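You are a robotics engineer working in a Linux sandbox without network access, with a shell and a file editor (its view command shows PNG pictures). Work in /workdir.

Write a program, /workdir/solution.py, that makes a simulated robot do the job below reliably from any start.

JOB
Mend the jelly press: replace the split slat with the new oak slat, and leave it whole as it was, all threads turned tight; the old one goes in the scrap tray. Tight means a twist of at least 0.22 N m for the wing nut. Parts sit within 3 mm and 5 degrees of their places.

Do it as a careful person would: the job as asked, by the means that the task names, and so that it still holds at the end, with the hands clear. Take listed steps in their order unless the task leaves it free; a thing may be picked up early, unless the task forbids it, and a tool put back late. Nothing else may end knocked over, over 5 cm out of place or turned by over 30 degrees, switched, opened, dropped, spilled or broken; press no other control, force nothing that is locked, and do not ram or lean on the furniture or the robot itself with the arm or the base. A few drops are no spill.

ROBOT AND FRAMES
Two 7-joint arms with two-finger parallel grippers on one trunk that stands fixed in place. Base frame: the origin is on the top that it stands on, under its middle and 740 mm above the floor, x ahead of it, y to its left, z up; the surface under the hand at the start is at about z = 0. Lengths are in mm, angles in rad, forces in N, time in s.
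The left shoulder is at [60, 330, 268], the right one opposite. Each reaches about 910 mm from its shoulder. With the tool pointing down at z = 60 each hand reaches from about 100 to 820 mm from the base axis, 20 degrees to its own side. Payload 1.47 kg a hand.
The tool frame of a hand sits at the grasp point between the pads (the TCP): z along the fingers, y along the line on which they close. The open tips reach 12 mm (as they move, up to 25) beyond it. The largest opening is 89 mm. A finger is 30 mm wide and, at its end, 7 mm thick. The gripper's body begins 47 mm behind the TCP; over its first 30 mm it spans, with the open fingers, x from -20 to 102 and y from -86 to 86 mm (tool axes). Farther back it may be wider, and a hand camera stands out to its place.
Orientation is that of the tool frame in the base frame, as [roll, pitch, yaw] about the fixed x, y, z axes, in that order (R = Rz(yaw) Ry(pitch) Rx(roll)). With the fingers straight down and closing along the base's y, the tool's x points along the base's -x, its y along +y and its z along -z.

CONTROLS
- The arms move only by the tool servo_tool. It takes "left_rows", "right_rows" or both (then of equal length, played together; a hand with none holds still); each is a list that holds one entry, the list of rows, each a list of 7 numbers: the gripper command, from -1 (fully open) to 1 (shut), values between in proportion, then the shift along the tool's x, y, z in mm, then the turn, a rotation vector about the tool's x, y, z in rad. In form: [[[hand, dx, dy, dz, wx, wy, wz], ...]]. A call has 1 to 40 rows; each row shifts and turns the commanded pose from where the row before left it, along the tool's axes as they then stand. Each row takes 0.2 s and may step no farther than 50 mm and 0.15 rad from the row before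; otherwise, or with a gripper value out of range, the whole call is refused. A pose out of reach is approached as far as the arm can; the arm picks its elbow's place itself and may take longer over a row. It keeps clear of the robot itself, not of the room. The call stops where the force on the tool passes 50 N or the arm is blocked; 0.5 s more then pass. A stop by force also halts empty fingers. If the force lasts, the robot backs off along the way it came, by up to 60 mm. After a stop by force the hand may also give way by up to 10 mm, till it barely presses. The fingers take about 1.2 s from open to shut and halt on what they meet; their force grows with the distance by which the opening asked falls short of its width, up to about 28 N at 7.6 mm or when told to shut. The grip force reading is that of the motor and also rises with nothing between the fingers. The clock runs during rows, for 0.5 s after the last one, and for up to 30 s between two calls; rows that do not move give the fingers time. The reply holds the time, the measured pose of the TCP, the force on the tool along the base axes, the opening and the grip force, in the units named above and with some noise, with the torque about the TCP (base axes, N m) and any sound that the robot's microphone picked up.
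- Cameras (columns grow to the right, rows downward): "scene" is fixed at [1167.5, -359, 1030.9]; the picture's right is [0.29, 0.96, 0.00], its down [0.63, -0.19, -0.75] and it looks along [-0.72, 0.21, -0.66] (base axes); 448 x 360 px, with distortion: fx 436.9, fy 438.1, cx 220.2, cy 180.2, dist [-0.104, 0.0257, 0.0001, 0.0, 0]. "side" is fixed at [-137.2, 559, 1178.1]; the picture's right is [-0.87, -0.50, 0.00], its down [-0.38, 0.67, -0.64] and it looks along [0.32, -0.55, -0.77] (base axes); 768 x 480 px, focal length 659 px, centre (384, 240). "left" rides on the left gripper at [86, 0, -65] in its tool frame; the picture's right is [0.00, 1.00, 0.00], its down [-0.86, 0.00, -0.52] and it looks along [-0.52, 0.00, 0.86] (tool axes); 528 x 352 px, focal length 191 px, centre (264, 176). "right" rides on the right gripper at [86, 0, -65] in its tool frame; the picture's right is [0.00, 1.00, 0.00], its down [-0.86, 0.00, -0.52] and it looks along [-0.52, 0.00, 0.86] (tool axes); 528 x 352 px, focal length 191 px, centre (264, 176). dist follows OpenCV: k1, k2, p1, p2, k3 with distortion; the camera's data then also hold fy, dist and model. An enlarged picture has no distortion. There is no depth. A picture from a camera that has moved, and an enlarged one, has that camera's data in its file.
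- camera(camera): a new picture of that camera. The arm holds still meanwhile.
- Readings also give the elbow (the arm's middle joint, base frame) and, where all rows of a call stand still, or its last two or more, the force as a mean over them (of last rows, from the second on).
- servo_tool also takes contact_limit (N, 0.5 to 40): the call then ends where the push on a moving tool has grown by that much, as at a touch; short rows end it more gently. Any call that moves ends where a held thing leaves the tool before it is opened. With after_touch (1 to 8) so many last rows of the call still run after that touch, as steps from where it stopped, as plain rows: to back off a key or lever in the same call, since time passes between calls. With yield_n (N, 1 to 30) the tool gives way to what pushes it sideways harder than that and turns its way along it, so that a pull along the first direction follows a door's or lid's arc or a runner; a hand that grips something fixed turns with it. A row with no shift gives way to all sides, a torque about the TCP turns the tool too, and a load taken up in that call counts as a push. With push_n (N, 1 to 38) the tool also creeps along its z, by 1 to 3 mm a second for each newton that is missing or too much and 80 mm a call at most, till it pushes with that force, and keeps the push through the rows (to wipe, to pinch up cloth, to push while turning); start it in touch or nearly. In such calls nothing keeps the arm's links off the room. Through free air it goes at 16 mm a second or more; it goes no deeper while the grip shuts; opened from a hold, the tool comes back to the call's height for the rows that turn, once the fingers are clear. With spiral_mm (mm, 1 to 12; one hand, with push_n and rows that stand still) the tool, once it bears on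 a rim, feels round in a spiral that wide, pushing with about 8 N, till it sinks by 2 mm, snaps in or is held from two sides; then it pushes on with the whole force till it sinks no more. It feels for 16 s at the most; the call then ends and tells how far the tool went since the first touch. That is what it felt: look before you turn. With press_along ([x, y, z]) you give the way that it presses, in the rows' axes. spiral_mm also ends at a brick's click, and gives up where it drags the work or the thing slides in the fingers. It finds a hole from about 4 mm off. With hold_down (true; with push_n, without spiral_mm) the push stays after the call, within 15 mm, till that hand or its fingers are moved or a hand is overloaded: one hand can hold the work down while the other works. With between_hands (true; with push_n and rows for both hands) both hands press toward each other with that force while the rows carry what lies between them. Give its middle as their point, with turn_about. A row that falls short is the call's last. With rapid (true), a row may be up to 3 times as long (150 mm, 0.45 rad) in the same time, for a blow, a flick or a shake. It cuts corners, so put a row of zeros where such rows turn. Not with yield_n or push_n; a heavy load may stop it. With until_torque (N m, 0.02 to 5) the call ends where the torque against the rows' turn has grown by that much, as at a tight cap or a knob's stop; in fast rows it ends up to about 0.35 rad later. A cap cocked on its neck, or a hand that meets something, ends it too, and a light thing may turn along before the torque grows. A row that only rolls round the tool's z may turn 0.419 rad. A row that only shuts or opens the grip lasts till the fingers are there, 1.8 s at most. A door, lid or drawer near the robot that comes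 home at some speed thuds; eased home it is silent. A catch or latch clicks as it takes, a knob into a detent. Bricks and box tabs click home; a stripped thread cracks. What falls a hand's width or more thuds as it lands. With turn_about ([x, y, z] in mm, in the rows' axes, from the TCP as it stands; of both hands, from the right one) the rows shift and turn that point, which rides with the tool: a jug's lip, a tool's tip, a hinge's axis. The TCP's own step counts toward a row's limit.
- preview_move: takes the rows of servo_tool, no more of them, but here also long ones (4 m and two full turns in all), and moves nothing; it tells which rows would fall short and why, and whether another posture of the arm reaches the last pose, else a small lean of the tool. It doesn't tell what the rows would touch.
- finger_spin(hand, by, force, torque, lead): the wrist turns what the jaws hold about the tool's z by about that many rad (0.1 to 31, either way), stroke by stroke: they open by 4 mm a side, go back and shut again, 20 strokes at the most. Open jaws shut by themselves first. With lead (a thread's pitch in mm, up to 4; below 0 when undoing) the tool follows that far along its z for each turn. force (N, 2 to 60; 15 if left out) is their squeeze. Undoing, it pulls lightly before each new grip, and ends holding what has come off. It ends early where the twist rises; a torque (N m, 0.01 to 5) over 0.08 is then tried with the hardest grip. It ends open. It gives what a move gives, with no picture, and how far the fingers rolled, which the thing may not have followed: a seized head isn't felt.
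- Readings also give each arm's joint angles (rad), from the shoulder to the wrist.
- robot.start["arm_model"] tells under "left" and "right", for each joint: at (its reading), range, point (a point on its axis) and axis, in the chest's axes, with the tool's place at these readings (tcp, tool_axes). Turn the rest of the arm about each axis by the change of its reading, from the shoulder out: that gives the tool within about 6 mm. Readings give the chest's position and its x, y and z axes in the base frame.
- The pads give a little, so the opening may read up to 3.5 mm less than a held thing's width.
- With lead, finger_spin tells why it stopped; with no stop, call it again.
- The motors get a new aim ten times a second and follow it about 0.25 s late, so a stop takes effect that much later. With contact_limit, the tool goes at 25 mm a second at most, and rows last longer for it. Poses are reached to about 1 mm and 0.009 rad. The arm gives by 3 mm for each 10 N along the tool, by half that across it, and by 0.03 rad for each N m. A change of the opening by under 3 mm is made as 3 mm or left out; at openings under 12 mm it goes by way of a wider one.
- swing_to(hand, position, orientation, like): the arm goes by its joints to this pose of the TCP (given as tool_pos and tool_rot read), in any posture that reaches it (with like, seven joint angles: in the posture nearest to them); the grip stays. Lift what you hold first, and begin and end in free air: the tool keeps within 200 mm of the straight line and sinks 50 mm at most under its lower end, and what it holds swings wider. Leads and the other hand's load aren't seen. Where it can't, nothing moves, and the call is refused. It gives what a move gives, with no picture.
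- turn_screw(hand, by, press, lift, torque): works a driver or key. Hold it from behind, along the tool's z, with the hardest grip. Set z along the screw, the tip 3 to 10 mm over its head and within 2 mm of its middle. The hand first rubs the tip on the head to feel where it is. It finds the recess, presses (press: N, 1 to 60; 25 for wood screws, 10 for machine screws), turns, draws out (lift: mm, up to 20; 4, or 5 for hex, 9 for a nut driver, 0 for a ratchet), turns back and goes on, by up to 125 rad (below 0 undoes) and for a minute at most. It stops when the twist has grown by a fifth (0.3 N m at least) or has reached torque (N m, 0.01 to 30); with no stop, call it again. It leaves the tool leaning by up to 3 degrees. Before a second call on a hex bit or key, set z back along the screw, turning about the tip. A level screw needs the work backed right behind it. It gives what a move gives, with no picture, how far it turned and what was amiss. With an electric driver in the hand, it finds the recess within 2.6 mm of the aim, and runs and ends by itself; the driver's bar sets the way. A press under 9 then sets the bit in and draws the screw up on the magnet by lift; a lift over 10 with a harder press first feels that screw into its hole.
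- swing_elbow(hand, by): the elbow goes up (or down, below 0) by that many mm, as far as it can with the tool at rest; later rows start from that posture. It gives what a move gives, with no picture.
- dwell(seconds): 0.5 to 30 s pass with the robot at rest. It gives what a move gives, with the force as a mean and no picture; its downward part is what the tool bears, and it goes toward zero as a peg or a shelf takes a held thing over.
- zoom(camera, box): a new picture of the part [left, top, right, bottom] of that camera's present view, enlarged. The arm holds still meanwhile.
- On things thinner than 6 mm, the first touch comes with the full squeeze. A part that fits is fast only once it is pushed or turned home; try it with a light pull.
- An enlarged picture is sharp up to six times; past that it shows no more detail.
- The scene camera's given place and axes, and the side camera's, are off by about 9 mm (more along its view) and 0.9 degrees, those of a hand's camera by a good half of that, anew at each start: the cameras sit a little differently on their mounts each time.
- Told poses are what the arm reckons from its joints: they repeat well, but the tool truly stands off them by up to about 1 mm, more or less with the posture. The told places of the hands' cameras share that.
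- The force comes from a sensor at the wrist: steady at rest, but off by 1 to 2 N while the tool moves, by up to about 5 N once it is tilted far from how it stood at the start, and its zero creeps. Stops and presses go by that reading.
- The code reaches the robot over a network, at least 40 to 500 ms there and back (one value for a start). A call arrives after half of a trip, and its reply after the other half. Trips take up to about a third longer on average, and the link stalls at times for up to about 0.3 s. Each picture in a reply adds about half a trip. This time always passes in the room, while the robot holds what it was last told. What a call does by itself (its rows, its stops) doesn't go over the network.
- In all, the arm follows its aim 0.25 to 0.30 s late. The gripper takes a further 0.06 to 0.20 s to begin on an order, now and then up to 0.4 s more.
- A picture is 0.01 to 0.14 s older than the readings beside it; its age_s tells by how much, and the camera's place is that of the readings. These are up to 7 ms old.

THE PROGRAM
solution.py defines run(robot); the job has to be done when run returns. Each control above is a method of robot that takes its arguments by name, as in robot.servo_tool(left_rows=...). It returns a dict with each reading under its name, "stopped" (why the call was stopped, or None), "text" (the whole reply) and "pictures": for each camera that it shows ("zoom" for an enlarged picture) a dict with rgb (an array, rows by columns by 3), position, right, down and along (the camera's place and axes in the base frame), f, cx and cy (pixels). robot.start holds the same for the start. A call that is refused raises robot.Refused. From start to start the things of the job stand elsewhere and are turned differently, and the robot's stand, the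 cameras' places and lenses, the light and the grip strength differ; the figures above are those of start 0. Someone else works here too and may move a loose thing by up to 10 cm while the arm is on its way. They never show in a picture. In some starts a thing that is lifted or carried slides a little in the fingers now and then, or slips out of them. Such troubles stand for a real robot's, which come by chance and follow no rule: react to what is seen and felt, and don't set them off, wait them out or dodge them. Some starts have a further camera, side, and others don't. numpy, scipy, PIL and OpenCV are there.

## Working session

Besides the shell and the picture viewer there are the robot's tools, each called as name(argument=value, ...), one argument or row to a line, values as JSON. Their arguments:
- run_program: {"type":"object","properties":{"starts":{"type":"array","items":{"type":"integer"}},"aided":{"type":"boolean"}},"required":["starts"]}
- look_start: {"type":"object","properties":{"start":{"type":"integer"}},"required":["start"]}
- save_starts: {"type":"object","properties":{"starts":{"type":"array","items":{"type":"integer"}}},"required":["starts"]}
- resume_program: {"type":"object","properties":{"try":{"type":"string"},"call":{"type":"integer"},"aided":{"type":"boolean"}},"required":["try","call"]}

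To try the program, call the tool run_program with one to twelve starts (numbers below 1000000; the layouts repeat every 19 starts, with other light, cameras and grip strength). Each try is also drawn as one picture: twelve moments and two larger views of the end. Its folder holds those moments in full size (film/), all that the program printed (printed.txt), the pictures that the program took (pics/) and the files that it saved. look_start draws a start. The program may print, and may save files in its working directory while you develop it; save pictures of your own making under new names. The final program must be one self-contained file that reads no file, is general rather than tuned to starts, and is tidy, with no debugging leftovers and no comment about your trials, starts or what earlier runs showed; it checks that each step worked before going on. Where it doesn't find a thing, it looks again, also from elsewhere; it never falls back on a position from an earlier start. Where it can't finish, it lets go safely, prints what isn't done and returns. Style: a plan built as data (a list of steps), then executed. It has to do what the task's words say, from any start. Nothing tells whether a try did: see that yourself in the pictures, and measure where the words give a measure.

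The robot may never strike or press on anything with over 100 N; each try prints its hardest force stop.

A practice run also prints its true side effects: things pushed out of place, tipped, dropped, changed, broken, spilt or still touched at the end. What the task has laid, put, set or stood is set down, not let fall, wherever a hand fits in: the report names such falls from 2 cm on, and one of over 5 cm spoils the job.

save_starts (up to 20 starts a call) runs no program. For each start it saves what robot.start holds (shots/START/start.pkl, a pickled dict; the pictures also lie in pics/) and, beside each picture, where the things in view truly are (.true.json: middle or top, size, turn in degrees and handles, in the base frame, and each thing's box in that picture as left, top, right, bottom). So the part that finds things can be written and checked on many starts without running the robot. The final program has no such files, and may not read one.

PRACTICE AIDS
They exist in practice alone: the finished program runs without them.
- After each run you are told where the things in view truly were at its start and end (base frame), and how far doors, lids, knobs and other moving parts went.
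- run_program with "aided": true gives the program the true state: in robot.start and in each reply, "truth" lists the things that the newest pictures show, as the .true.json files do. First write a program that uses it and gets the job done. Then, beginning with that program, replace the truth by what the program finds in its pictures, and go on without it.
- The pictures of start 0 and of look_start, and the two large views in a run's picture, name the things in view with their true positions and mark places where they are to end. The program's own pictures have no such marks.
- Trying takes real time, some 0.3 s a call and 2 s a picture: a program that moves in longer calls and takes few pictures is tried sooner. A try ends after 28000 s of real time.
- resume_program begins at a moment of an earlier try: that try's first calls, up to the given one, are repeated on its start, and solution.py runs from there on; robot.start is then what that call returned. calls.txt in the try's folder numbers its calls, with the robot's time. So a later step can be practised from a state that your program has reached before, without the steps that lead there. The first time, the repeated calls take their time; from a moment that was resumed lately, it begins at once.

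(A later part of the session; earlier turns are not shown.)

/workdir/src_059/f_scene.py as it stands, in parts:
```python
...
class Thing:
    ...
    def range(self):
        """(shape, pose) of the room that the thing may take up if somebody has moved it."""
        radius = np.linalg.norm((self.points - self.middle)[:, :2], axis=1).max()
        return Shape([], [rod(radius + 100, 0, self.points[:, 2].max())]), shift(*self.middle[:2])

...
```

run_program(
  starts=[236,237,238,239,240,241,242,243,244,245,246,247],
)

```text
start 236: the program ran to its end; ended at 969 s after 624 calls; force stops 0; side effects: none; picture: runs/059_start236/film.png
truly, at the start (base frame, mm): jelly press base middle [289.0, 125.0, 109.0], turned -119.0 degrees; oak slat middle [202.0, -123.0, 52.0], turned -99.0 degrees; oak slat middle [243.0, 119.0, 68.0], turned -83.0 degrees; oak slat middle [256.0, 94.0, 68.0], turned -47.0 degrees; oak slat middle [281.0, 80.0, 68.0], turned -11.0 degrees; oak slat middle [309.0, 84.0, 68.0], turned 25.0 degrees; oak slat middle [329.0, 103.0, 68.0], turned 61.0 degrees; oak slat middle [335.0, 131.0, 68.0], turned 97.0 degrees; oak slat middle [322.0, 157.0, 68.0], turned 133.0 degrees; oak slat middle [297.0, 171.0, 68.0], turned 169.0 degrees; oak slat middle [269.0, 167.0, 68.0], turned -155.0 degrees; cage hoop middle [289.0, 125.0, 104.0], turned -119.0 degrees; filling collar middle [289.0, 125.0, 123.0], turned -119.0 degrees; press yoke middle [289.0, 125.0, 183.0], turned -119.0 degrees; wing nut middle [331.0, 202.0, 202.0], turned -119.0 degrees; wing nut middle [247.0, 49.0, 202.0], turned -119.0 degrees
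truly, at the end (base frame, mm): jelly press base middle [289.0, 126.0, 109.0], turned -119.0 degrees; oak slat middle [249.0, 147.0, 68.0], turned -119.0 degrees; oak slat middle [243.0, 120.0, 68.0], turned -83.0 degrees; oak slat middle [255.0, 94.0, 68.0], turned -47.0 degrees; oak slat middle [280.0, 80.0, 68.0], turned -11.0 degrees; oak slat middle [309.0, 84.0, 68.0], turned 25.0 degrees; oak slat middle [329.0, 104.0, 68.0], turned 61.0 degrees; oak slat middle [335.0, 131.0, 68.0], turned 97.0 degrees; oak slat middle [322.0, 157.0, 68.0], turned 133.0 degrees; oak slat middle [297.0, 171.0, 68.0], turned 169.0 degrees; oak slat middle [269.0, 167.0, 68.0], turned -155.0 degrees; cage hoop middle [289.0, 126.0, 104.0], turned -118.0 degrees; filling collar middle [289.0, 126.0, 123.0], turned -118.0 degrees; press yoke middle [290.0, 126.0, 183.0], turned -119.0 degrees; wing nut middle [330.0, 202.0, 202.0], turned 114.0 degrees; wing nut middle [247.0, 49.0, 202.0], turned 114.0 degrees

start 237: the program ran to its end; ended at 1219 s after 666 calls; force stops 0; side effects: none; picture: runs/059_start237/film.png
truly, at the start (base frame, mm): jelly press base middle [294.0, 107.0, 109.0], turned -113.0 degrees; oak slat middle [251.0, -208.0, 52.0], turned -85.0 degrees; oak slat middle [250.0, 96.0, 68.0], turned -77.0 degrees; oak slat middle [291.0, 61.0, 68.0], turned -5.0 degrees; oak slat middle [339.0, 117.0, 68.0], turned 103.0 degrees; oak slat middle [298.0, 153.0, 68.0], turned 175.0 degrees; oak slat middle [271.0, 146.0, 68.0], turned -149.0 degrees; cage hoop middle [294.0, 107.0, 104.0], turned -113.0 degrees; filling collar middle [294.0, 107.0, 123.0], turned -113.0 degrees; press yoke middle [294.0, 107.0, 183.0], turned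 -113.0 degrees; wing nut middle [328.0, 187.0, 202.0], turned -113.0 degrees; wing nut middle [261.0, 27.0, 202.0], turned -113.0 degrees; split slat middle [252.0, 125.0, 68.0], turned -113.0 degrees; scrap tray inside top [384.0, -144.0, 16.0], turned 23.0 degrees; scrap tray middle [384.0, -144.0, 25.0], turned 23.0 degrees; press board middle [293.0, -3.0, 14.0], turned -85.0 degrees
truly, at the end (base frame, mm): jelly press base middle [293.0, 104.0, 109.0], turned -113.0 degrees; oak slat middle [251.0, 122.0, 68.0], turned -112.0 degrees; oak slat middle [249.0, 94.0, 68.0], turned -77.0 degrees; oak slat middle [263.0, 69.0, 68.0], turned -41.0 degrees; oak slat middle [297.0, 150.0, 68.0], turned 175.0 degrees; oak slat middle [270.0, 144.0, 68.0], turned -149.0 degrees; cage hoop middle [294.0, 105.0, 104.0], turned -113.0 degrees; filling collar middle [295.0, 104.0, 123.0], turned -113.0 degrees; press yoke middle [294.0, 105.0, 183.0], turned -113.0 degrees; wing nut middle [327.0, 184.0, 202.0], turned -69.0 degrees; wing nut middle [259.0, 24.0, 202.0], turned -66.0 degrees; split slat middle [384.0, -146.0, 27.0], turned -144.0 degrees; scrap tray inside top [384.0, -145.0, 16.0], turned 23.0 degrees; press board middle [292.0, -4.0, 14.0], turned -85.0 degrees; scrap tray middle [384.0, -145.0, 25.0], turned 23.0 degrees

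start 238: the program ran to its end; ended at 870 s after 506 calls; force stops 0; side effects: none; picture: runs/059_start238/film.png
truly, at the start (base frame, mm): jelly press base middle [228.0, -81.0, 109.0], turned -65.0 degrees; oak slat middle [222.0, -375.0, 52.0], turned -87.0 degrees; oak slat middle [205.0, -121.0, 68.0], turned -29.0 degrees; oak slat middle [259.0, -115.0, 68.0], turned 43.0 degrees; oak slat middle [273.0, -90.0, 68.0], turned 79.0 degrees; oak slat middle [270.0, -62.0, 68.0], turned 115.0 degrees; oak slat middle [251.0, -41.0, 68.0], turned 151.0 degrees; oak slat middle [223.0, -35.0, 68.0], turned -173.0 degrees; oak slat middle [197.0, -47.0, 68.0], turned -137.0 degrees; oak slat middle [183.0, -72.0, 68.0], turned -101.0 degrees; cage hoop middle [228.0, -81.0, 104.0], turned -65.0 degrees; filling collar middle [228.0, -81.0, 123.0], turned -65.0 degrees; press yoke middle [228.0, -81.0, 183.0], turned -65.0 degrees; wing nut middle [192.0, -2.0, 202.0], turned -65.0 degrees; wing nut middle [264.0, -160.0, 202.0], turned -65.0 degrees; scrap tray inside top [331.0, -352.0, 16.0], turned 126.0 degrees
truly, at the end (base frame, mm): jelly press base middle [228.0, -81.0, 109.0], turned -65.0 degrees; oak slat middle [222.0, -375.0, 52.0], turned -87.0 degrees; oak slat middle [206.0, -121.0, 68.0], turned -29.0 degrees; oak slat middle [234.0, -126.0, 68.0], turned 7.0 degrees; oak slat middle [259.0, -115.0, 68.0], turned 43.0 degrees; oak slat middle [273.0, -90.0, 68.0], turned 79.0 degrees; oak slat middle [270.0, -62.0, 68.0], turned 115.0 degrees; oak slat middle [251.0, -41.0, 68.0], turned 151.0 degrees; oak slat middle [223.0, -35.0, 68.0], turned -173.0 degrees; oak slat middle [197.0, -47.0, 68.0], turned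 -137.0 degrees; oak slat middle [183.0, -72.0, 68.0], turned -101.0 degrees; cage hoop middle [289.0, 238.0, 9.0], turned -65.0 degrees; filling collar middle [237.0, 92.0, 30.0], turned -96.0 degrees; press yoke middle [337.0, -11.0, 70.0], turned -95.0 degrees; wing nut middle [310.0, 58.0, 23.0], turned 81.0 degrees; wing nut middle [358.0, -203.0, 23.0], turned 113.0 degrees
split slat: the split slat was not seen in the tray
split slat: something stood in the way
split slat: something stood in the way
split slat: something stood in the way
split slat: something stood in the way
split slat: something stood in the way
split slat: something stood in the way
split slat: something stood in the way
Stopped: the split slat could not be brought. Not done: lay the split slat in the scrap tray; put in the new slat; put the hoop back; put the collar back; put the yoke back; screw the second wing nut on tight; screw the first wing nut on tight; look the press over

start 239: the program ran to its end; ended at 1036 s after 662 calls; force stops 0; side effects: none; picture: runs/059_start239/film.png
truly, at the start (base frame, mm): jelly press base middle [349.0, -18.0, 109.0], turned -72.0 degrees; oak slat middle [310.0, -172.0, 52.0], turned -90.0 degrees; oak slat middle [321.0, -55.0, 68.0], turned -36.0 degrees; oak slat middle [348.0, -64.0, 68.0], turned 0.0 degrees; oak slat middle [375.0, -56.0, 68.0], turned 36.0 degrees; oak slat middle [392.0, -4.0, 68.0], turned 108.0 degrees; oak slat middle [349.0, 28.0, 68.0], turned 180.0 degrees; oak slat middle [322.0, 19.0, 68.0], turned -144.0 degrees; oak slat middle [305.0, -4.0, 68.0], turned -108.0 degrees; cage hoop middle [349.0, -18.0, 104.0], turned -72.0 degrees; filling collar middle [349.0, -18.0, 123.0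], turned -72.0 degrees; press yoke middle [349.0, -18.0, 183.0], turned -72.0 degrees; wing nut middle [322.0, 65.0, 202.0], turned -72.0 degrees; wing nut middle [375.0, -101.0, 202.0], turned -72.0 degrees; split slat middle [305.0, -32.0, 68.0], turned -72.0 degrees; scrap tray inside top [422.0, -233.0, 16.0], turned -90.0 degrees
truly, at the end (base frame, mm): jelly press base middle [347.0, -20.0, 109.0], turned -73.0 degrees; oak slat middle [303.0, -34.0, 68.0], turned -73.0 degrees; oak slat middle [320.0, -57.0, 68.0], turned -37.0 degrees; oak slat middle [347.0, -66.0, 68.0], turned 0.0 degrees; oak slat middle [374.0, -58.0, 68.0], turned 35.0 degrees; oak slat middle [391.0, -6.0, 68.0], turned 108.0 degrees; oak slat middle [348.0, 26.0, 68.0], turned 180.0 degrees; oak slat middle [321.0, 17.0, 68.0], turned -144.0 degrees; oak slat middle [304.0, -6.0, 68.0], turned -108.0 degrees; cage hoop middle [348.0, -20.0, 104.0], turned -73.0 degrees; filling collar middle [348.0, -20.0, 123.0], turned -72.0 degrees; press yoke middle [348.0, -19.0, 183.0], turned -73.0 degrees; wing nut middle [321.0, 63.0, 202.0], turned -125.0 degrees; wing nut middle [373.0, -103.0, 202.0], turned 103.0 degrees; split slat middle [423.0, -233.0, 27.0], turned 36.0 degrees; scrap tray inside top [422.0, -234.0, 16.0], turned -90.0 degrees

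start 240: the program ran to its end; ended at 1126 s after 675 calls; force stops 0; side effects: none; picture: runs/059_start240/film.png
truly, at the start (base frame, mm): jelly press base middle [275.0, 24.0, 109.0], turned -76.0 degrees; oak slat middle [271.0, -263.0, 52.0], turned -85.0 degrees; oak slat middle [246.0, -11.0, 68.0], turned -40.0 degrees; oak slat middle [272.0, -22.0, 68.0], turned -4.0 degrees; oak slat middle [300.0, -15.0, 68.0], turned 32.0 degrees; oak slat middle [318.0, 7.0, 68.0], turned 68.0 degrees; oak slat middle [320.0, 35.0, 68.0], turned 104.0 degrees; oak slat middle [305.0, 59.0, 68.0], turned 140.0 degrees; oak slat middle [278.0, 70.0, 68.0], turned 176.0 degrees; oak slat middle [251.0, 63.0, 68.0], turned -148.0 degrees; oak slat middle [232.0, 41.0, 68.0], turned -112.0 degrees; cage hoop middle [275.0, 24.0, 104.0], turned -76.0 degrees; filling collar middle [275.0, 24.0, 123.0], turned -76.0 degrees; press yoke middle [275.0, 24.0, 183.0], turned -76.0 degrees; wing nut middle [254.0, 108.0, 202.0], turned -76.0 degrees; wing nut middle [296.0, -60.0, 202.0], turned -76.0 degrees
truly, at the end (base frame, mm): jelly press base middle [275.0, 26.0, 109.0], turned -76.0 degrees; oak slat middle [230.0, 14.0, 68.0], turned -76.0 degrees; oak slat middle [299.0, -14.0, 68.0], turned 32.0 degrees; oak slat middle [318.0, 8.0, 68.0], turned 68.0 degrees; oak slat middle [320.0, 37.0, 68.0], turned 104.0 degrees; oak slat middle [305.0, 61.0, 68.0], turned 140.0 degrees; oak slat middle [278.0, 72.0, 68.0], turned 176.0 degrees; oak slat middle [251.0, 65.0, 68.0], turned -148.0 degrees; oak slat middle [232.0, 43.0, 68.0], turned -112.0 degrees; cage hoop middle [275.0, 26.0, 104.0], turned -75.0 degrees; filling collar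 middle [276.0, 25.0, 123.0], turned -75.0 degrees; press yoke middle [276.0, 26.0, 183.0], turned -76.0 degrees; wing nut middle [254.0, 110.0, 202.0], turned 118.0 degrees; wing nut middle [296.0, -59.0, 202.0], turned 96.0 degrees; split slat middle [372.0, -232.0, 27.0], turned -16.0 degrees; scrap tray inside top [372.0, -230.0, 16.0], turned 154.0 degrees
first wing nut: the first wing nut was not where it had been

start 241: the program ran to its end; ended at 1184 s after 648 calls; force stops 0; side effects: none; picture: runs/059_start241/film.png
truly, at the start (base frame, mm): jelly press base middle [316.0, 100.0, 109.0], turned -94.0 degrees; oak slat middle [274.0, -272.0, 52.0], turned -93.0 degrees; oak slat middle [277.0, 75.0, 68.0], turned -58.0 degrees; oak slat middle [299.0, 57.0, 68.0], turned -22.0 degrees; oak slat middle [327.0, 55.0, 68.0], turned 14.0 degrees; oak slat middle [351.0, 70.0, 68.0], turned 50.0 degrees; oak slat middle [362.0, 97.0, 68.0], turned 86.0 degrees; oak slat middle [355.0, 124.0, 68.0], turned 122.0 degrees; oak slat middle [333.0, 143.0, 68.0], turned 158.0 degrees; oak slat middle [305.0, 145.0, 68.0], turned -166.0 degrees; oak slat middle [281.0, 129.0, 68.0], turned -130.0 degrees; cage hoop middle [316.0, 100.0, 104.0], turned -94.0 degrees; filling collar middle [316.0, 100.0, 123.0], turned -94.0 degrees; press yoke middle [316.0, 100.0, 183.0], turned -94.0 degrees; wing nut middle [322.0, 187.0, 202.0], turned -94.0 degrees; wing nut middle [310.0, 13.0, 202.0], turned -94.0 degrees
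truly, at the end (base frame, mm): jelly press base middle [315.0, 98.0, 109.0], turned -94.0 degrees; oak slat middle [270.0, 102.0, 68.0], turned -94.0 degrees; oak slat middle [277.0, 74.0, 68.0], turned -58.0 degrees; oak slat middle [326.0, 54.0, 68.0], turned 14.0 degrees; oak slat middle [351.0, 69.0, 68.0], turned 50.0 degrees; oak slat middle [361.0, 95.0, 68.0], turned 86.0 degrees; oak slat middle [354.0, 123.0, 68.0], turned 122.0 degrees; oak slat middle [333.0, 141.0, 68.0], turned 158.0 degrees; oak slat middle [304.0, 143.0, 68.0], turned -166.0 degrees; oak slat middle [280.0, 128.0, 68.0], turned -130.0 degrees; cage hoop middle [316.0, 99.0, 104.0], turned -95.0 degrees; filling collar middle [316.0, 99.0, 123.0], turned -94.0 degrees; press yoke middle [315.0, 99.0, 183.0], turned -94.0 degrees; wing nut middle [321.0, 185.0, 202.0], turned -63.0 degrees; wing nut middle [309.0, 12.0, 202.0], turned -73.0 degrees; split slat middle [368.0, -230.0, 27.0], turned -45.0 degrees

start 242: the program ran to its end; ended at 1070 s after 640 calls; force stops 0; side effects: none; picture: runs/059_start242/film.png
truly, at the start (base frame, mm): jelly press base middle [306.0, 51.0, 109.0], turned -81.0 degrees; oak slat middle [273.0, -217.0, 52.0], turned -88.0 degrees; oak slat middle [273.0, 18.0, 68.0], turned -45.0 degrees; oak slat middle [298.0, 5.0, 68.0], turned -9.0 degrees; oak slat middle [326.0, 9.0, 68.0], turned 27.0 degrees; oak slat middle [347.0, 29.0, 68.0], turned 63.0 degrees; oak slat middle [351.0, 57.0, 68.0], turned 99.0 degrees; oak slat middle [339.0, 83.0, 68.0], turned 135.0 degrees; oak slat middle [313.0, 96.0, 68.0], turned 171.0 degrees; oak slat middle [285.0, 92.0, 68.0], turned -153.0 degrees; oak slat middle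 [265.0, 72.0, 68.0], turned -117.0 degrees; cage hoop middle [306.0, 51.0, 104.0], turned -81.0 degrees; filling collar middle [306.0, 51.0, 123.0], turned -81.0 degrees; press yoke middle [306.0, 51.0, 183.0], turned -81.0 degrees; wing nut middle [293.0, 137.0, 202.0], turned -81.0 degrees; wing nut middle [319.0, -35.0, 202.0], turned -81.0 degrees
truly, at the end (base frame, mm): jelly press base middle [305.0, 49.0, 109.0], turned -82.0 degrees; oak slat middle [260.0, 42.0, 68.0], turned -81.0 degrees; oak slat middle [272.0, 17.0, 68.0], turned -45.0 degrees; oak slat middle [297.0, 3.0, 68.0], turned -10.0 degrees; oak slat middle [325.0, 7.0, 68.0], turned 26.0 degrees; oak slat middle [346.0, 27.0, 68.0], turned 62.0 degrees; oak slat middle [351.0, 56.0, 68.0], turned 98.0 degrees; oak slat middle [338.0, 81.0, 68.0], turned 134.0 degrees; oak slat middle [313.0, 94.0, 68.0], turned 170.0 degrees; oak slat middle [285.0, 90.0, 68.0], turned -154.0 degrees; oak slat middle [264.0, 70.0, 68.0], turned -118.0 degrees; cage hoop middle [305.0, 50.0, 104.0], turned -82.0 degrees; filling collar middle [305.0, 48.0, 123.0], turned -84.0 degrees; press yoke middle [306.0, 48.0, 183.0], turned -82.0 degrees; wing nut middle [292.0, 135.0, 202.0], turned -89.0 degrees; wing nut middle [318.0, -37.0, 202.0], turned -91.0 degrees

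start 243: the program ran to its end; ended at 975 s after 624 calls; force stops 0; side effects: none; picture: runs/059_start243/film.png
truly, at the start (base frame, mm): jelly press base middle [318.0, 62.0, 109.0], turned -143.0 degrees; oak slat middle [244.0, -305.0, 52.0], turned -91.0 degrees; oak slat middle [274.0, 76.0, 68.0], turned -107.0 degrees; oak slat middle [274.0, 47.0, 68.0], turned -71.0 degrees; oak slat middle [291.0, 24.0, 68.0], turned -35.0 degrees; oak slat middle [319.0, 16.0, 68.0], turned 1.0 degrees; oak slat middle [345.0, 25.0, 68.0], turned 37.0 degrees; oak slat middle [362.0, 49.0, 68.0], turned 73.0 degrees; oak slat middle [361.0, 77.0, 68.0], turned 109.0 degrees; oak slat middle [317.0, 108.0, 68.0], turned -179.0 degrees; cage hoop middle [318.0, 62.0, 104.0], turned -143.0 degrees; filling collar middle [318.0, 62.0, 123.0], turned -143.0 degrees; press yoke middle [318.0, 62.0, 183.0], turned -143.0 degrees; wing nut middle [387.0, 114.0, 202.0], turned -143.0 degrees; wing nut middle [248.0, 10.0, 202.0], turned -143.0 degrees; split slat middle [290.0, 99.0, 68.0], turned -143.0 degrees
truly, at the end (base frame, mm): jelly press base middle [318.0, 61.0, 109.0], turned -143.0 degrees; oak slat middle [291.0, 97.0, 68.0], turned -143.0 degrees; oak slat middle [274.0, 75.0, 68.0], turned -107.0 degrees; oak slat middle [275.0, 46.0, 68.0], turned -71.0 degrees; oak slat middle [292.0, 23.0, 68.0], turned -35.0 degrees; oak slat middle [319.0, 15.0, 68.0], turned 1.0 degrees; oak slat middle [346.0, 24.0, 68.0], turned 37.0 degrees; oak slat middle [362.0, 47.0, 68.0], turned 73.0 degrees; oak slat middle [362.0, 76.0, 68.0], turned 109.0 degrees; oak slat middle [318.0, 107.0, 68.0], turned -179.0 degrees; cage hoop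 middle [318.0, 61.0, 104.0], turned -143.0 degrees; filling collar middle [318.0, 61.0, 123.0], turned -159.0 degrees; press yoke middle [318.0, 61.0, 183.0], turned -143.0 degrees; wing nut middle [388.0, 113.0, 202.0], turned 107.0 degrees; wing nut middle [249.0, 9.0, 202.0], turned 114.0 degrees; split slat middle [355.0, -291.0, 27.0], turned -105.0 degrees

start 244: the program ran to its end; ended at 1059 s after 590 calls; force stops 0; side effects: none; picture: runs/059_start244/film.png
truly, at the start (base frame, mm): jelly press base middle [391.0, -127.0, 109.0], turned -101.0 degrees; oak slat middle [328.0, -351.0, 52.0], turned -90.0 degrees; oak slat middle [350.0, -146.0, 68.0], turned -65.0 degrees; oak slat middle [369.0, -167.0, 68.0], turned -29.0 degrees; oak slat middle [423.0, -161.0, 68.0], turned 43.0 degrees; oak slat middle [436.0, -136.0, 68.0], turned 79.0 degrees; oak slat middle [433.0, -107.0, 68.0], turned 115.0 degrees; oak slat middle [414.0, -87.0, 68.0], turned 151.0 degrees; oak slat middle [386.0, -81.0, 68.0], turned -173.0 degrees; oak slat middle [360.0, -93.0, 68.0], turned -137.0 degrees; cage hoop middle [391.0, -127.0, 104.0], turned -101.0 degrees; filling collar middle [391.0, -127.0, 123.0], turned -101.0 degrees; press yoke middle [391.0, -127.0, 183.0], turned -101.0 degrees; wing nut middle [408.0, -41.0, 202.0], turned -101.0 degrees; wing nut middle [374.0, -212.0, 202.0], turned -101.0 degrees; split slat middle [346.0, -118.0, 68.0], turned -101.0 degrees
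truly, at the end (base frame, mm): jelly press base middle [392.0, -127.0, 109.0], turned -101.0 degrees; oak slat middle [346.0, -118.0, 68.0], turned -101.0 degrees; oak slat middle [350.0, -146.0, 68.0], turned -65.0 degrees; oak slat middle [370.0, -167.0, 68.0], turned -29.0 degrees; oak slat middle [423.0, -161.0, 68.0], turned 43.0 degrees; oak slat middle [437.0, -136.0, 68.0], turned 79.0 degrees; oak slat middle [434.0, -108.0, 68.0], turned 115.0 degrees; oak slat middle [415.0, -87.0, 68.0], turned 151.0 degrees; oak slat middle [386.0, -82.0, 68.0], turned -173.0 degrees; oak slat middle [361.0, -93.0, 68.0], turned -137.0 degrees; cage hoop middle [392.0, -127.0, 104.0], turned -101.0 degrees; filling collar middle [392.0, -127.0, 123.0], turned -100.0 degrees; press yoke middle [393.0, -127.0, 183.0], turned -101.0 degrees; wing nut middle [373.0, 65.0, 23.0], turned 77.0 degrees; wing nut middle [254.0, -496.0, 8.0], turned -85.0 degrees; split slat middle [441.0, -342.0, 27.0], turned 147.0 degrees
second wing nut: it slipped out of the fingers
second wing nut: it slipped out of the fingers
second wing nut: the fingers met something beside the second wing nut
second wing nut: the fingers met something beside the second wing nut
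second wing nut: the fingers met something beside the second wing nut
second wing nut: the fingers met something beside the second wing nut
second wing nut: the fingers met something beside the second wing nut
second wing nut: the fingers met something beside the second wing nut
Stopped: the second wing nut could not be brought. Not done: screw the second wing nut on tight; screw the first wing nut on tight; look the press over

start 245: the program ran to its end; ended at 1077 s after 651 calls; force stops 0; side effects: none; picture: runs/059_start245/film.png
truly, at the start (base frame, mm): jelly press base middle [299.0, 126.0, 109.0], turned -114.0 degrees; oak slat middle [204.0, -156.0, 52.0], turned -93.0 degrees; oak slat middle [254.0, 116.0, 68.0], turned -78.0 degrees; oak slat middle [269.0, 92.0, 68.0], turned -42.0 degrees; oak slat middle [295.0, 80.0, 68.0], turned -6.0 degrees; oak slat middle [322.0, 86.0, 68.0], turned 30.0 degrees; oak slat middle [341.0, 108.0, 68.0], turned 66.0 degrees; oak slat middle [344.0, 136.0, 68.0], turned 102.0 degrees; oak slat middle [330.0, 161.0, 68.0], turned 138.0 degrees; oak slat middle [304.0, 172.0, 68.0], turned 174.0 degrees; oak slat middle [276.0, 166.0, 68.0], turned -150.0 degrees; cage hoop middle [299.0, 126.0, 104.0], turned -114.0 degrees; filling collar middle [299.0, 126.0, 123.0], turned -114.0 degrees; press yoke middle [299.0, 126.0, 183.0], turned -114.0 degrees; wing nut middle [334.0, 206.0, 202.0], turned -114.0 degrees; wing nut middle [264.0, 47.0, 202.0], turned -114.0 degrees
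truly, at the end (base frame, mm): jelly press base middle [299.0, 127.0, 109.0], turned -114.0 degrees; oak slat middle [257.0, 146.0, 68.0], turned -114.0 degrees; oak slat middle [254.0, 117.0, 68.0], turned -78.0 degrees; oak slat middle [294.0, 81.0, 68.0], turned -6.0 degrees; oak slat middle [322.0, 87.0, 68.0], turned 30.0 degrees; oak slat middle [341.0, 108.0, 68.0], turned 66.0 degrees; oak slat middle [344.0, 137.0, 68.0], turned 102.0 degrees; oak slat middle [330.0, 161.0, 68.0], turned 138.0 degrees; oak slat middle [304.0, 172.0, 68.0], turned 174.0 degrees; oak slat middle [276.0, 167.0, 68.0], turned -150.0 degrees; cage hoop middle [299.0, 127.0, 104.0], turned -98.0 degrees; filling collar middle [300.0, 127.0, 123.0], turned -110.0 degrees; press yoke middle [300.0, 127.0, 183.0], turned -113.0 degrees; wing nut middle [334.0, 206.0, 202.0], turned 117.0 degrees; wing nut middle [264.0, 47.0, 202.0], turned 116.0 degrees; split slat middle [311.0, -223.0, 27.0], turned -151.0 degrees

start 246: the program ran to its end; ended at 977 s after 636 calls; force stops 0; side effects: none; picture: runs/059_start246/film.png
truly, at the start (base frame, mm): jelly press base middle [350.0, 89.0, 109.0], turned -111.0 degrees; oak slat middle [296.0, -70.0, 52.0], turned -87.0 degrees; oak slat middle [306.0, 77.0, 68.0], turned -75.0 degrees; oak slat middle [395.0, 101.0, 68.0], turned 105.0 degrees; oak slat middle [353.0, 135.0, 68.0], turned 177.0 degrees; oak slat middle [325.0, 128.0, 68.0], turned -147.0 degrees; cage hoop middle [350.0, 89.0, 104.0], turned -111.0 degrees; filling collar middle [350.0, 89.0, 123.0], turned -111.0 degrees; press yoke middle [350.0, 89.0, 183.0], turned -111.0 degrees; wing nut middle [382.0, 170.0, 202.0],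 turned -111.0 degrees; wing nut middle [318.0, 8.0, 202.0], turned -111.0 degrees; split slat middle [307.0, 106.0, 68.0], turned -111.0 degrees; scrap tray inside top [410.0, -127.0, 16.0], turned -87.0 degrees; press leaflet middle [610.0, -137.0, 133.0], turned -90.0 degrees; scrap tray middle [410.0, -127.0, 25.0], turned -87.0 degrees
truly, at the end (base frame, mm): jelly press base middle [350.0, 90.0, 109.0], turned -111.0 degrees; oak slat middle [307.0, 107.0, 68.0], turned -111.0 degrees; oak slat middle [306.0, 79.0, 68.0], turned -75.0 degrees; oak slat middle [353.0, 136.0, 68.0], turned 177.0 degrees; oak slat middle [326.0, 129.0, 68.0], turned -148.0 degrees; cage hoop middle [350.0, 90.0, 104.0], turned -111.0 degrees; filling collar middle [350.0, 90.0, 123.0], turned -110.0 degrees; press yoke middle [350.0, 91.0, 183.0], turned -112.0 degrees; wing nut middle [382.0, 171.0, 202.0], turned 112.0 degrees; wing nut middle [318.0, 9.0, 202.0], turned -75.0 degrees; split slat middle [412.0, -124.0, 27.0], turned 95.0 degrees; scrap tray inside top [411.0, -126.0, 16.0], turned -87.0 degrees; press board middle [347.0, 133.0, 14.0], turned -87.0 degrees; scrap tray middle [411.0, -126.0, 25.0], turned -87.0 degrees; press leaflet middle [610.0, -137.0, 133.0], turned -90.0 degrees

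start 247: the program ran to its end; ended at 1165 s after 650 calls; force stops 0; side effects: none; picture: runs/059_start247/film.png
truly, at the start (base frame, mm): jelly press base middle [295.0, 53.0, 109.0], turned -115.0 degrees; oak slat middle [253.0, -267.0, 52.0], turned -89.0 degrees; oak slat middle [249.0, 44.0, 68.0], turned -79.0 degrees; oak slat middle [289.0, 7.0, 68.0], turned -7.0 degrees; oak slat middle [317.0, 12.0, 68.0], turned 29.0 degrees; oak slat middle [336.0, 33.0, 68.0], turned 65.0 degrees; oak slat middle [340.0, 61.0, 68.0], turned 101.0 degrees; oak slat middle [301.0, 98.0, 68.0], turned 173.0 degrees; oak slat middle [273.0, 93.0, 68.0], turned -151.0 degrees; cage hoop middle [295.0, 53.0, 104.0], turned -115.0 degrees; filling collar middle [295.0, 53.0, 123.0], turned -115.0 degrees; press yoke middle [295.0, 53.0, 183.0], turned -115.0 degrees; wing nut middle [332.0, 131.0, 202.0], turned -115.0 degrees; wing nut middle [257.0, -26.0, 202.0], turned -115.0 degrees; split slat middle [253.0, 73.0, 68.0], turned -115.0 degrees; scrap tray inside top [346.0, -180.0, 16.0], turned 95.0 degrees
truly, at the end (base frame, mm): jelly press base middle [293.0, 51.0, 109.0], turned -116.0 degrees; oak slat middle [252.0, 71.0, 68.0], turned -115.0 degrees; oak slat middle [248.0, 43.0, 68.0], turned -80.0 degrees; oak slat middle [262.0, 18.0, 68.0], turned -44.0 degrees; oak slat middle [287.0, 5.0, 68.0], turned -8.0 degrees; oak slat middle [315.0, 10.0, 68.0], turned 28.0 degrees; oak slat middle [335.0, 31.0, 68.0], turned 64.0 degrees; oak slat middle [339.0, 59.0, 68.0], turned 100.0 degrees; oak slat middle [300.0, 97.0, 68.0], turned 172.0 degrees; oak slat middle [272.0, 91.0, 68.0], turned -152.0 degrees; cage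 hoop middle [293.0, 52.0, 104.0], turned -116.0 degrees; filling collar middle [293.0, 52.0, 123.0], turned -115.0 degrees; press yoke middle [294.0, 52.0, 183.0], turned -116.0 degrees; wing nut middle [331.0, 129.0, 202.0], turned 113.0 degrees; wing nut middle [256.0, -27.0, 202.0], turned -75.0 degrees; split slat middle [347.0, -173.0, 27.0], turned -57.0 degrees
```

View /workdir/runs/059_start238/film.png

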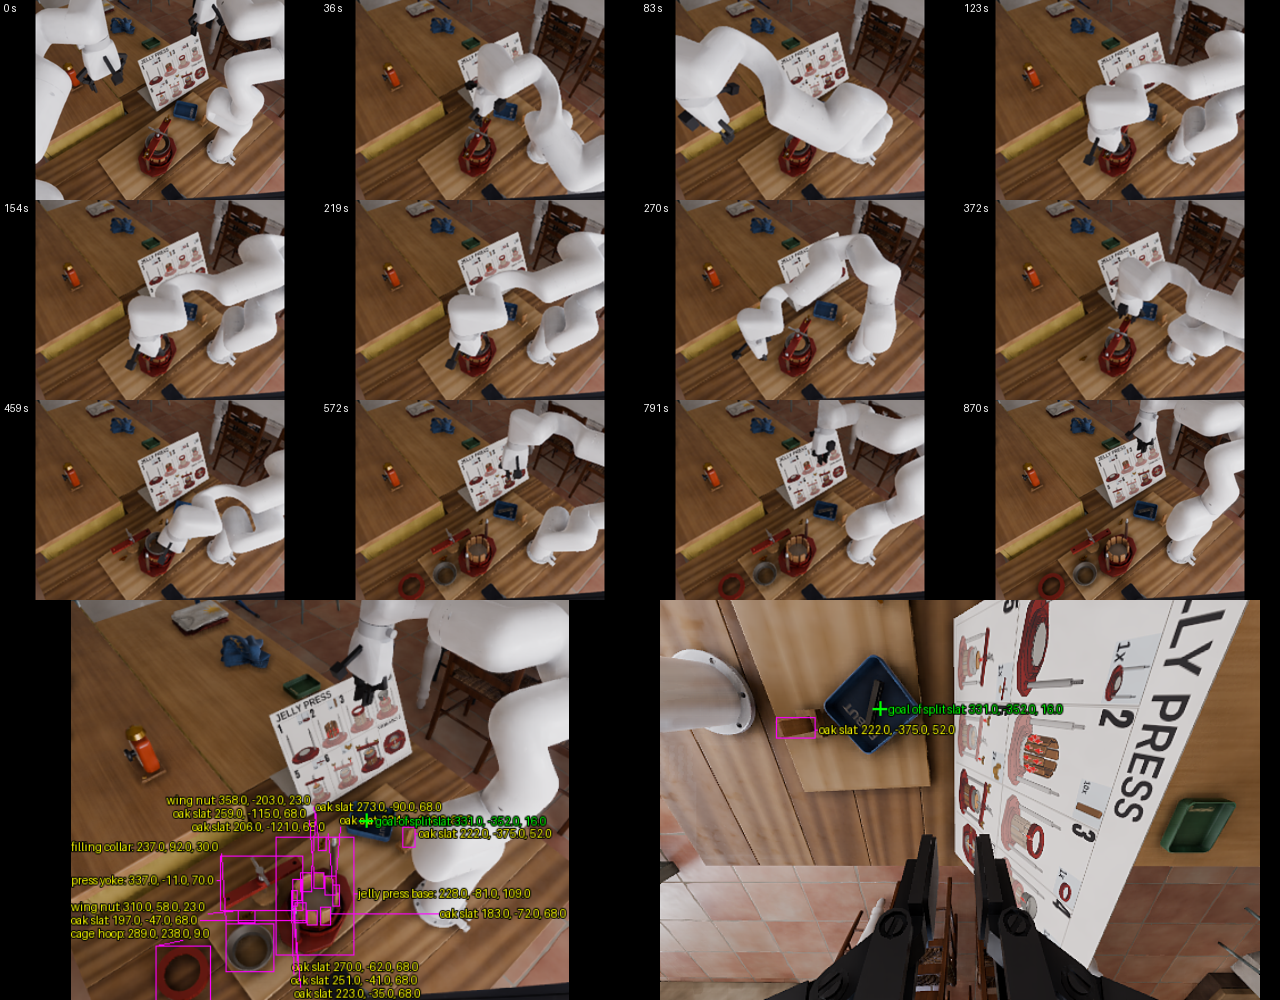

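View /workdir/runs/059_start244/film.png

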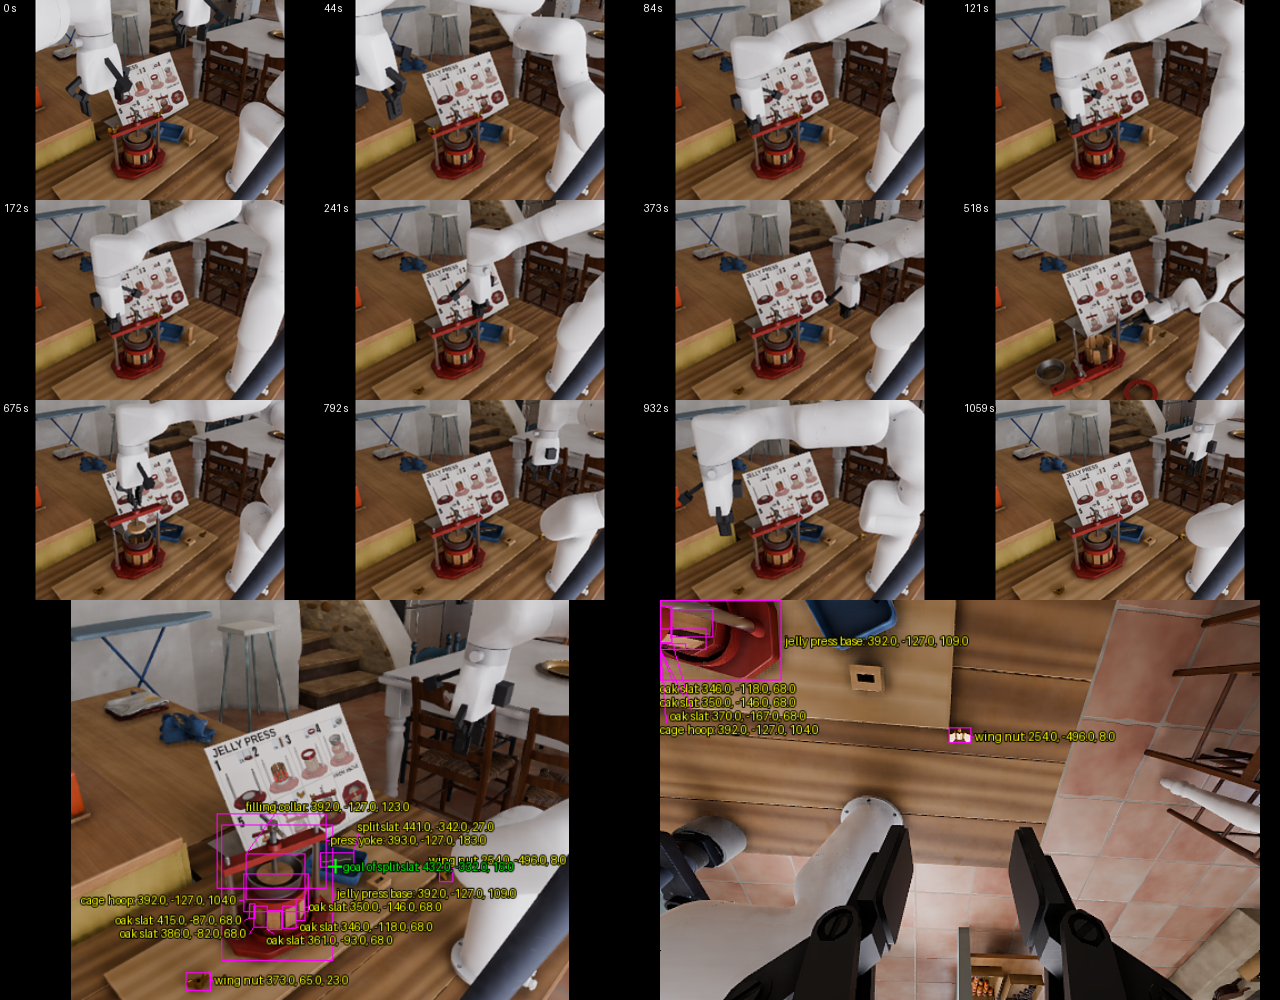

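```bash
cd /workdir && ls runs/059_start238/pics | grep png | tr '\n' ' '; echo; ls runs/059_start244/pics | grep png | tr '\n' ' '; cat dev/trays.py; cat dev/show.sh
```

```text
000_left.png 000_right.png 000_scene.png 000_side.png 006_right.png 010_right.png 013_zoom.png 015_zoom.png 018_zoom.png 020_zoom.png 024_right.png 027_right.png 031_zoom.png 033_zoom.png 036_zoom.png 038_zoom.png 042_right.png 045_right.png 050_right.png 053_right.png 056_zoom.png 065_zoom.png 159_zoom.png 168_zoom.png 172_zoom.png 262_zoom.png 271_zoom.png 276_zoom.png 285_zoom.png 293_zoom.png 298_zoom.png 309_zoom.png 317_zoom.png 323_zoom.png 331_zoom.png 340_zoom.png 342_zoom.png 347_zoom.png 354_zoom.png 355_zoom.png 366_zoom.png 368_zoom.png 372_zoom.png 374_zoom.png 377_zoom.png 379_zoom.png 381_zoom.png 383_zoom.png 385_zoom.png 387_zoom.png 389_zoom.png 392_zoom.png 394_zoom.png 396_zoom.png 398_zoom.png 400_zoom.png 406_zoom.png 408_zoom.png 411_zoom.png 413_zoom.png 415_zoom.png 417_zoom.png 419_zoom.png 421_zoom.png 423_zoom.png 425_zoom.png 431_zoom.png 434_zoom.png 436_zoom.png 438_zoom.png 440_zoom.png 442_zoom.png 444_zoom.png 446_zoom.png 448_zoom.png 450_zoom.png 457_zoom.png 459_zoom.png 461_zoom.png 463_zoom.png 465_zoom.png 467_zoom.png 469_zoom.png 471_zoom.png 473_zoom.png 475_zoom.png 482_zoom.png 484_zoom.png 486_zoom.png 488_zoom.png 490_zoom.png 492_zoom.png 494_zoom.png 496_zoom.png 498_zoom.png 500_zoom.png 507_zoom.png 509_zoom.png 511_zoom.png 513_zoom.png 515_zoom.png 517_zoom.png 519_zoom.png 521_zoom.png 523_zoom.png 525_zoom.png 531_zoom.png 534_zoom.png 536_zoom.png 538_zoom.png 540_zoom.png 542_zoom.png 544_zoom.png 546_zoom.png 548_zoom.png 550_zoom.png 
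000_left.png 000_right.png 000_scene.png 000_side.png 005_right.png 009_right.png 012_zoom.png 014_zoom.png 017_zoom.png 019_zoom.png 023_right.png 027_right.png 030_zoom.png 036_zoom.png 141_zoom.png 150_zoom.png 155_zoom.png 248_zoom.png 256_zoom.png 262_zoom.png 271_zoom.png 280_zoom.png 285_zoom.png 292_zoom.png 301_zoom.png 306_zoom.png 316_zoom.png 324_zoom.png 326_zoom.png 332_zoom.png 339_zoom.png 340_zoom.png 351_zoom.png 353_zoom.png 359_zoom.png 368_zoom.png 369_zoom.png 380_zoom.png 385_zoom.png 396_zoom.png 397_zoom.png 408_zoom.png 413_zoom.png 422_zoom.png 423_zoom.png 433_zoom.png 438_zoom.png 447_zoom.png 448_zoom.png 458_zoom.png 463_zoom.png 474_zoom.png 476_zoom.png 478_zoom.png 480_zoom.png 482_zoom.png 485_zoom.png 487_zoom.png 489_zoom.png 491_zoom.png 496_zoom.png 512_zoom.png 514_zoom.png 516_zoom.png 518_zoom.png 520_zoom.png 522_zoom.png 524_zoom.png 527_zoom.png 529_zoom.png 533_zoom.png 539_zoom.png 541_zoom.png 543_zoom.png 545_zoom.png 547_zoom.png 550_zoom.png 552_zoom.png 556_zoom.png 564_zoom.png 566_zoom.png 568_zoom.png 570_zoom.png 572_zoom.png 574_zoom.png 577_zoom.png 583_zoom.png 590_zoom.png 592_zoom.png 594_zoom.png 596_zoom.png 598_zoom.png 602_zoom.png 610_zoom.png 612_zoom.png 614_zoom.png 616_zoom.png 618_zoom.png 622_zoom.png 629_zoom.png 631_zoom.png 634_zoom.png 636_zoom.png 638_zoom.png 642_zoom.png import sys,glob,cv2,numpy as np
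ims=[]
for r in sys.argv[1:]:
    best=[]
    for f in sorted(glob.glob(f'runs/{r}/pics/*_zoom.png')):
        im=cv2.imread(f); b=(im[...,0]>1.2*im[...,2].astype(float)).mean()
        if b>0.12: best.append((f,im))
    f,im=best[-1]; im=cv2.resize(im,(480,320)); cv2.putText(im,r+' '+f[-12:],(4,18),0,.55,(0,255,255),2); ims.append(im)
while len(ims)%3: ims.append(ims[0]*0)
cv2.imwrite('/tmp/trays.png',np.vstack([np.hstack(ims[i:i+3]) for i in range(0,len(ims),3)]))
#!/bin/bash
awk -v a=$2 -v b=$3 '$1>=a && $1<=b' runs/$1/log.txt | grep -v "preview every" | sed 's/stopped in row/STOP/; s/(right hand): the//; s/force on the tool changed.*//; s/second wing nut/nut2/g; s/first wing nut/nut1/g; s/contact_limit/cl/; s/  */ /g' | cut -c1-${4:-170}; echo
```

```bash
cd /workdir && cat > dev/sheet.py <<'EOF'
import sys,cv2,numpy as np
r=sys.argv[1]; ims=[]
for n in sys.argv[2:]:
    im=cv2.imread(f'runs/{r}/pics/{int(n):03d}_zoom.png'); im=cv2.resize(im,(480,320)); cv2.putText(im,n,(4,18),0,.6,(0,255,255),2); ims.append(im)
while len(ims)%3: ims.append(ims[0]*0)
cv2.imwrite(f'/tmp/sheet_{r[-3:]}.png',np.vstack([np.hstack(ims[i:i+3]) for i in range(0,len(ims),3)]))
EOF
python dev/sheet.py 059_start238 354 355 366 368 372 374 377 379 381 383 385 387; python dev/sheet.py 059_start244 463 474 476 480 482 487 489 491 496 512 516 518 520 522 524 527 529 533; cat src/f_scene.py
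```

```text
# ---------------------------------------------------------------- what is where

class Thing:
    """A thing of the job. It stands free or rides on a carrier: the press base or the hand."""

    def __init__(self, name, kind):
        self.name, self.kind = name, kind
        self.carrier = self.local = None
        self.grip = kind.grips[0] if kind.grips else None

    @property
    def pose(self):
        return self.local if self.carrier is None else self.carrier.pose @ self.local

    @property
    def points(self):
        return moved(self.pose, self.kind.shape.points)

    @property
    def middle(self):
        return moved(self.pose, self.kind.shape.middle)

    @property
    def play(self):
        return NEARLY_LEVEL if tilt_of(self.pose) < 0.05 else LYING

    @property
    def askew(self):
        """Whether its grip is a makeshift one."""
        return self.grip.then is not None

    @property
    def on_wing(self):
        """Whether it is a nut that lies on its side."""
        return self.kind is NUT and abs(self.pose[2, 2]) < 0.6

    @property
    def range(self):
        """(shape, pose) of the room that the thing may take up if somebody has moved it."""
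        radius = np.linalg.norm((self.points - self.middle)[:, :2], axis=1).max()
        return Shape([], [rod(radius + 100, 0, self.points[:, 2].max())]), shift(*self.middle[:2])

    def put(self, pose, carrier=None):
        self.carrier = carrier
        self.local = pose if carrier is None else inverse(carrier.pose) @ pose

    def update(self, pose):
        """Take over a measured pose, turned as nearly as before as the thing's looks allow."""
        if self.local is not None:
            pose = min((pose @ way for way in self.likenesses()), key=lambda p: angle_between(self.pose, p))
        self.put(pose, self.carrier)

    def likenesses(self):
        """The turns about its own z that leave it looking the same."""
        count = self.kind.looks or 24
        return [turn(z=wrap(2 * np.pi * k / count)) for k in range(count)]

    def possible_grips(self):
        """The usual grip, and makeshift ones that stand the thing up or, where that is too far, lay it down."""
        usual = self.kind.grips[0]
        level = turn(z=wrap(np.arctan2(-self.pose[2, 0], self.pose[2, 1]), np.pi) * self.on_wing)
        for plain, way in itertools.product(self.kind.grips, self.likenesses()):
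            grip = plain._replace(pose=level @ way @ plain.pose)
            for lean in {sign * lean for lean in plain.leans for sign in (-1, 1)}:
                if abs(lean) < 90:
                    yield leaned(grip, lean)._replace(then=usual if lean or plain is not usual else None)
                    continue
                rest = self.kind.shape.resting(DOWN @ inverse(leaned(grip, 90 * np.sign(lean)).pose))
                laying = leaned(grip, lean)._replace(rest=rest, then=leaned(grip, 45 * np.sign(lean)))
                yield laying
                if self.on_wing and abs(lean) < 100:
                    yield laying._replace(pose=laying.pose @ turn(z=np.pi / 2), opening=34, width=22)


class Scene:
    """All things, as they are thought to stand."""

    def __init__(self):
        self.board, self.base = Thing("board", BOARD), Thing("press", BASE)
        self.tray, self.holder = Thing("scrap tray", TRAY), Thing("slat holder", HOLDER)
        self.yoke, self.collar, self.hoop = Thing("yoke", YOKE), Thing("collar", COLLAR), Thing("hoop", HOOP)
        self.big_parts = [self.yoke, self.collar, self.hoop]
        self.nuts = [Thing("first wing nut", NUT), Thing("second wing nut", NUT)]
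        self.slats = [Thing("slat", SLAT) for _ in SLAT_SEATS]
        self.new_slat, self.split_slat = Thing("new slat", SLAT), Thing("split slat", SPLIT_SLAT)
        self.seats = dict(zip([*self.big_parts, *self.nuts, *self.slats],
                              [YOKE_SEAT, COLLAR_SEAT, HOOP_SEAT, *NUT_SEATS, *SLAT_SEATS]))
        for thing, seat in self.seats.items():
            thing.carrier, thing.local = self.base, seat
        self.things = [self.base, self.tray, self.holder, self.new_slat, self.split_slat, *self.seats]

    @property
    def loose(self):
        """The things that stand by themselves, apart from the press."""
        return [thing for thing in self.things[1:] if thing.carrier is None and thing.local is not None]

    def body(self, thing):
        """The thing's shape together with all that rides on it."""
        riders = [(rider.kind.shape, rider.local) for rider in self.things if rider.carrier is thing]
        return Shape.joined(thing.kind.shape, riders)

    def apart_from(self, *things):
        """(shape, pose) of all other things whose place is known."""
        return [(other.kind.shape, other.pose) for other in self.things
                if other not in things and other.carrier not in things and other.local is not None
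                and (other.carrier is not self.base or self.base.local is not None)]

    def beyond_board(self, points):
        """How far the points lie outside the board's edge; below 0 on the board."""
        return (np.abs(moved(inverse(self.board.pose), points)[..., :2]) - BOARD_HALF).max(-1)

    def ground(self, points):
        return np.where(self.beyond_board(points) < 0, BOARD_TOP, 0.0)

    def grounded(self, pose):
        """The upright pose on the ground under this one."""
        return standing(*pose[:2, 3], self.ground(pose[:3, 3]), yaw_of(pose))

    def seat_of(self, thing):
        return self.base.pose @ self.seats[thing]

    def settle(self, thing, pose):
        """Take over the pose in which a thing was found, and with it whether it is seated, scrapped or loose."""
        thing.update(pose)
        carrier = None
        if thing in self.seats and span(pose, self.seat_of(thing)) < 3 and tilt_of(pose) < 0.1:
            carrier = self.base
        if thing is self.split_slat and np.all(np.abs(moved(inverse(self.tray.pose), thing.middle)) < (54, 44, 26)):
            carrier = self.tray
        thing.put(thing.pose, carrier)


class Relief:
    """The height of whatever stands on the table, widened by a margin."""

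    CELL, CORNER, CELLS = 2.0, np.array([-150.0, -850.0]), (500, 800)

    def __init__(self, scene, solids, margin):
        heights = np.zeros(self.CELLS, np.float32)
        robot = [(Shape([], [rod(85, 0, 330, 12)]), shift(*place)) for place in (*SHOULDERS.values(), (0, 0))]
        triangles = np.concatenate([moved(pose, shape.triangles)
                                    for shape, pose in [(BOARD.shape, scene.board.pose), *robot, *solids]])
        triangles = triangles[np.cross(triangles[:, 1] - triangles[:, 0], triangles[:, 2] - triangles[:, 0])[:, 2] > 0]
        tops = triangles[..., 2].max(1)
        corners = np.round((triangles[..., :2] - self.CORNER) / self.CELL)[..., ::-1].astype(np.int32)
        for k in np.argsort(tops):
            cv2.fillConvexPoly(heights, corners[k], float(tops[k]))
        # The instruction stand and the furniture rise behind the board.
        behind = self.CORNER[0] + self.CELL * np.arange(self.CELLS[0]) - scene.board.points[:, 0].max() - 15
        heights = np.maximum(heights, np.clip(1.8 * behind, 0, 260).astype(np.float32)[:, None])
        width = 2 * int(margin / self.CELL) + 1
        self.heights = cv2.dilate(heights, cv2.getStructuringElement(cv2.MORPH_ELLIPSE, (width, width)))

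    def under(self, points):
        cells = np.clip(np.round((points[..., :2] - self.CORNER) / self.CELL), 0, np.array(self.CELLS) - 1).astype(int)
        return self.heights[cells[..., 0], cells[..., 1]]

    def admits(self, points, ground):
        """Whether all the points are over bare ground or well above what stands there."""
        return np.all(self.under(points) <= np.maximum(points[:, 2] - 10, ground + 1))

    def headroom(self, points):
        """The least height of the points above what stands under them."""
        return (points[..., 2] - self.under(points)).min(-1)


class Eyes:
    """The hand's camera."""

    def __init__(self, robot, hand):
        self.robot, self.hand = robot, hand
        self.mount = np.eye(4)
        self.view = Picture(robot.start["pictures"][hand.side], self.mount)
        self.bracket = inverse(hand.pose) @ self.view.told

    def picture(self, points=None, margin=10.0):
        """The whole view, or the part of it that shows the points, enlarged."""
        if points is None:
            data = self.robot.camera(camera=self.hand.side)["pictures"][self.hand.side]
        else:
            view = self.view
            view.camera = self.hand.pose @ self.bracket @ self.mount
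            pixels = np.clip(view.project(points), 0, view.size)
            low, high = pixels.min(0), pixels.max(0)
            share = (high - low + 2 * margin * view.scale_at(points.mean(0))) / view.size
            half = view.size / 2 * np.clip(share.max(), 1 / 6, 0.99)
            centre = np.clip((low + high) / 2, half, view.size - half)
            box = [int(round(side)) for side in (*(centre - half), *(centre + half))]
            data = self.robot.zoom(camera=self.hand.side, box=box)["pictures"]["zoom"]
        return Picture(data, self.mount, [(hand_shape(self.hand.width), self.hand.pose)])
```

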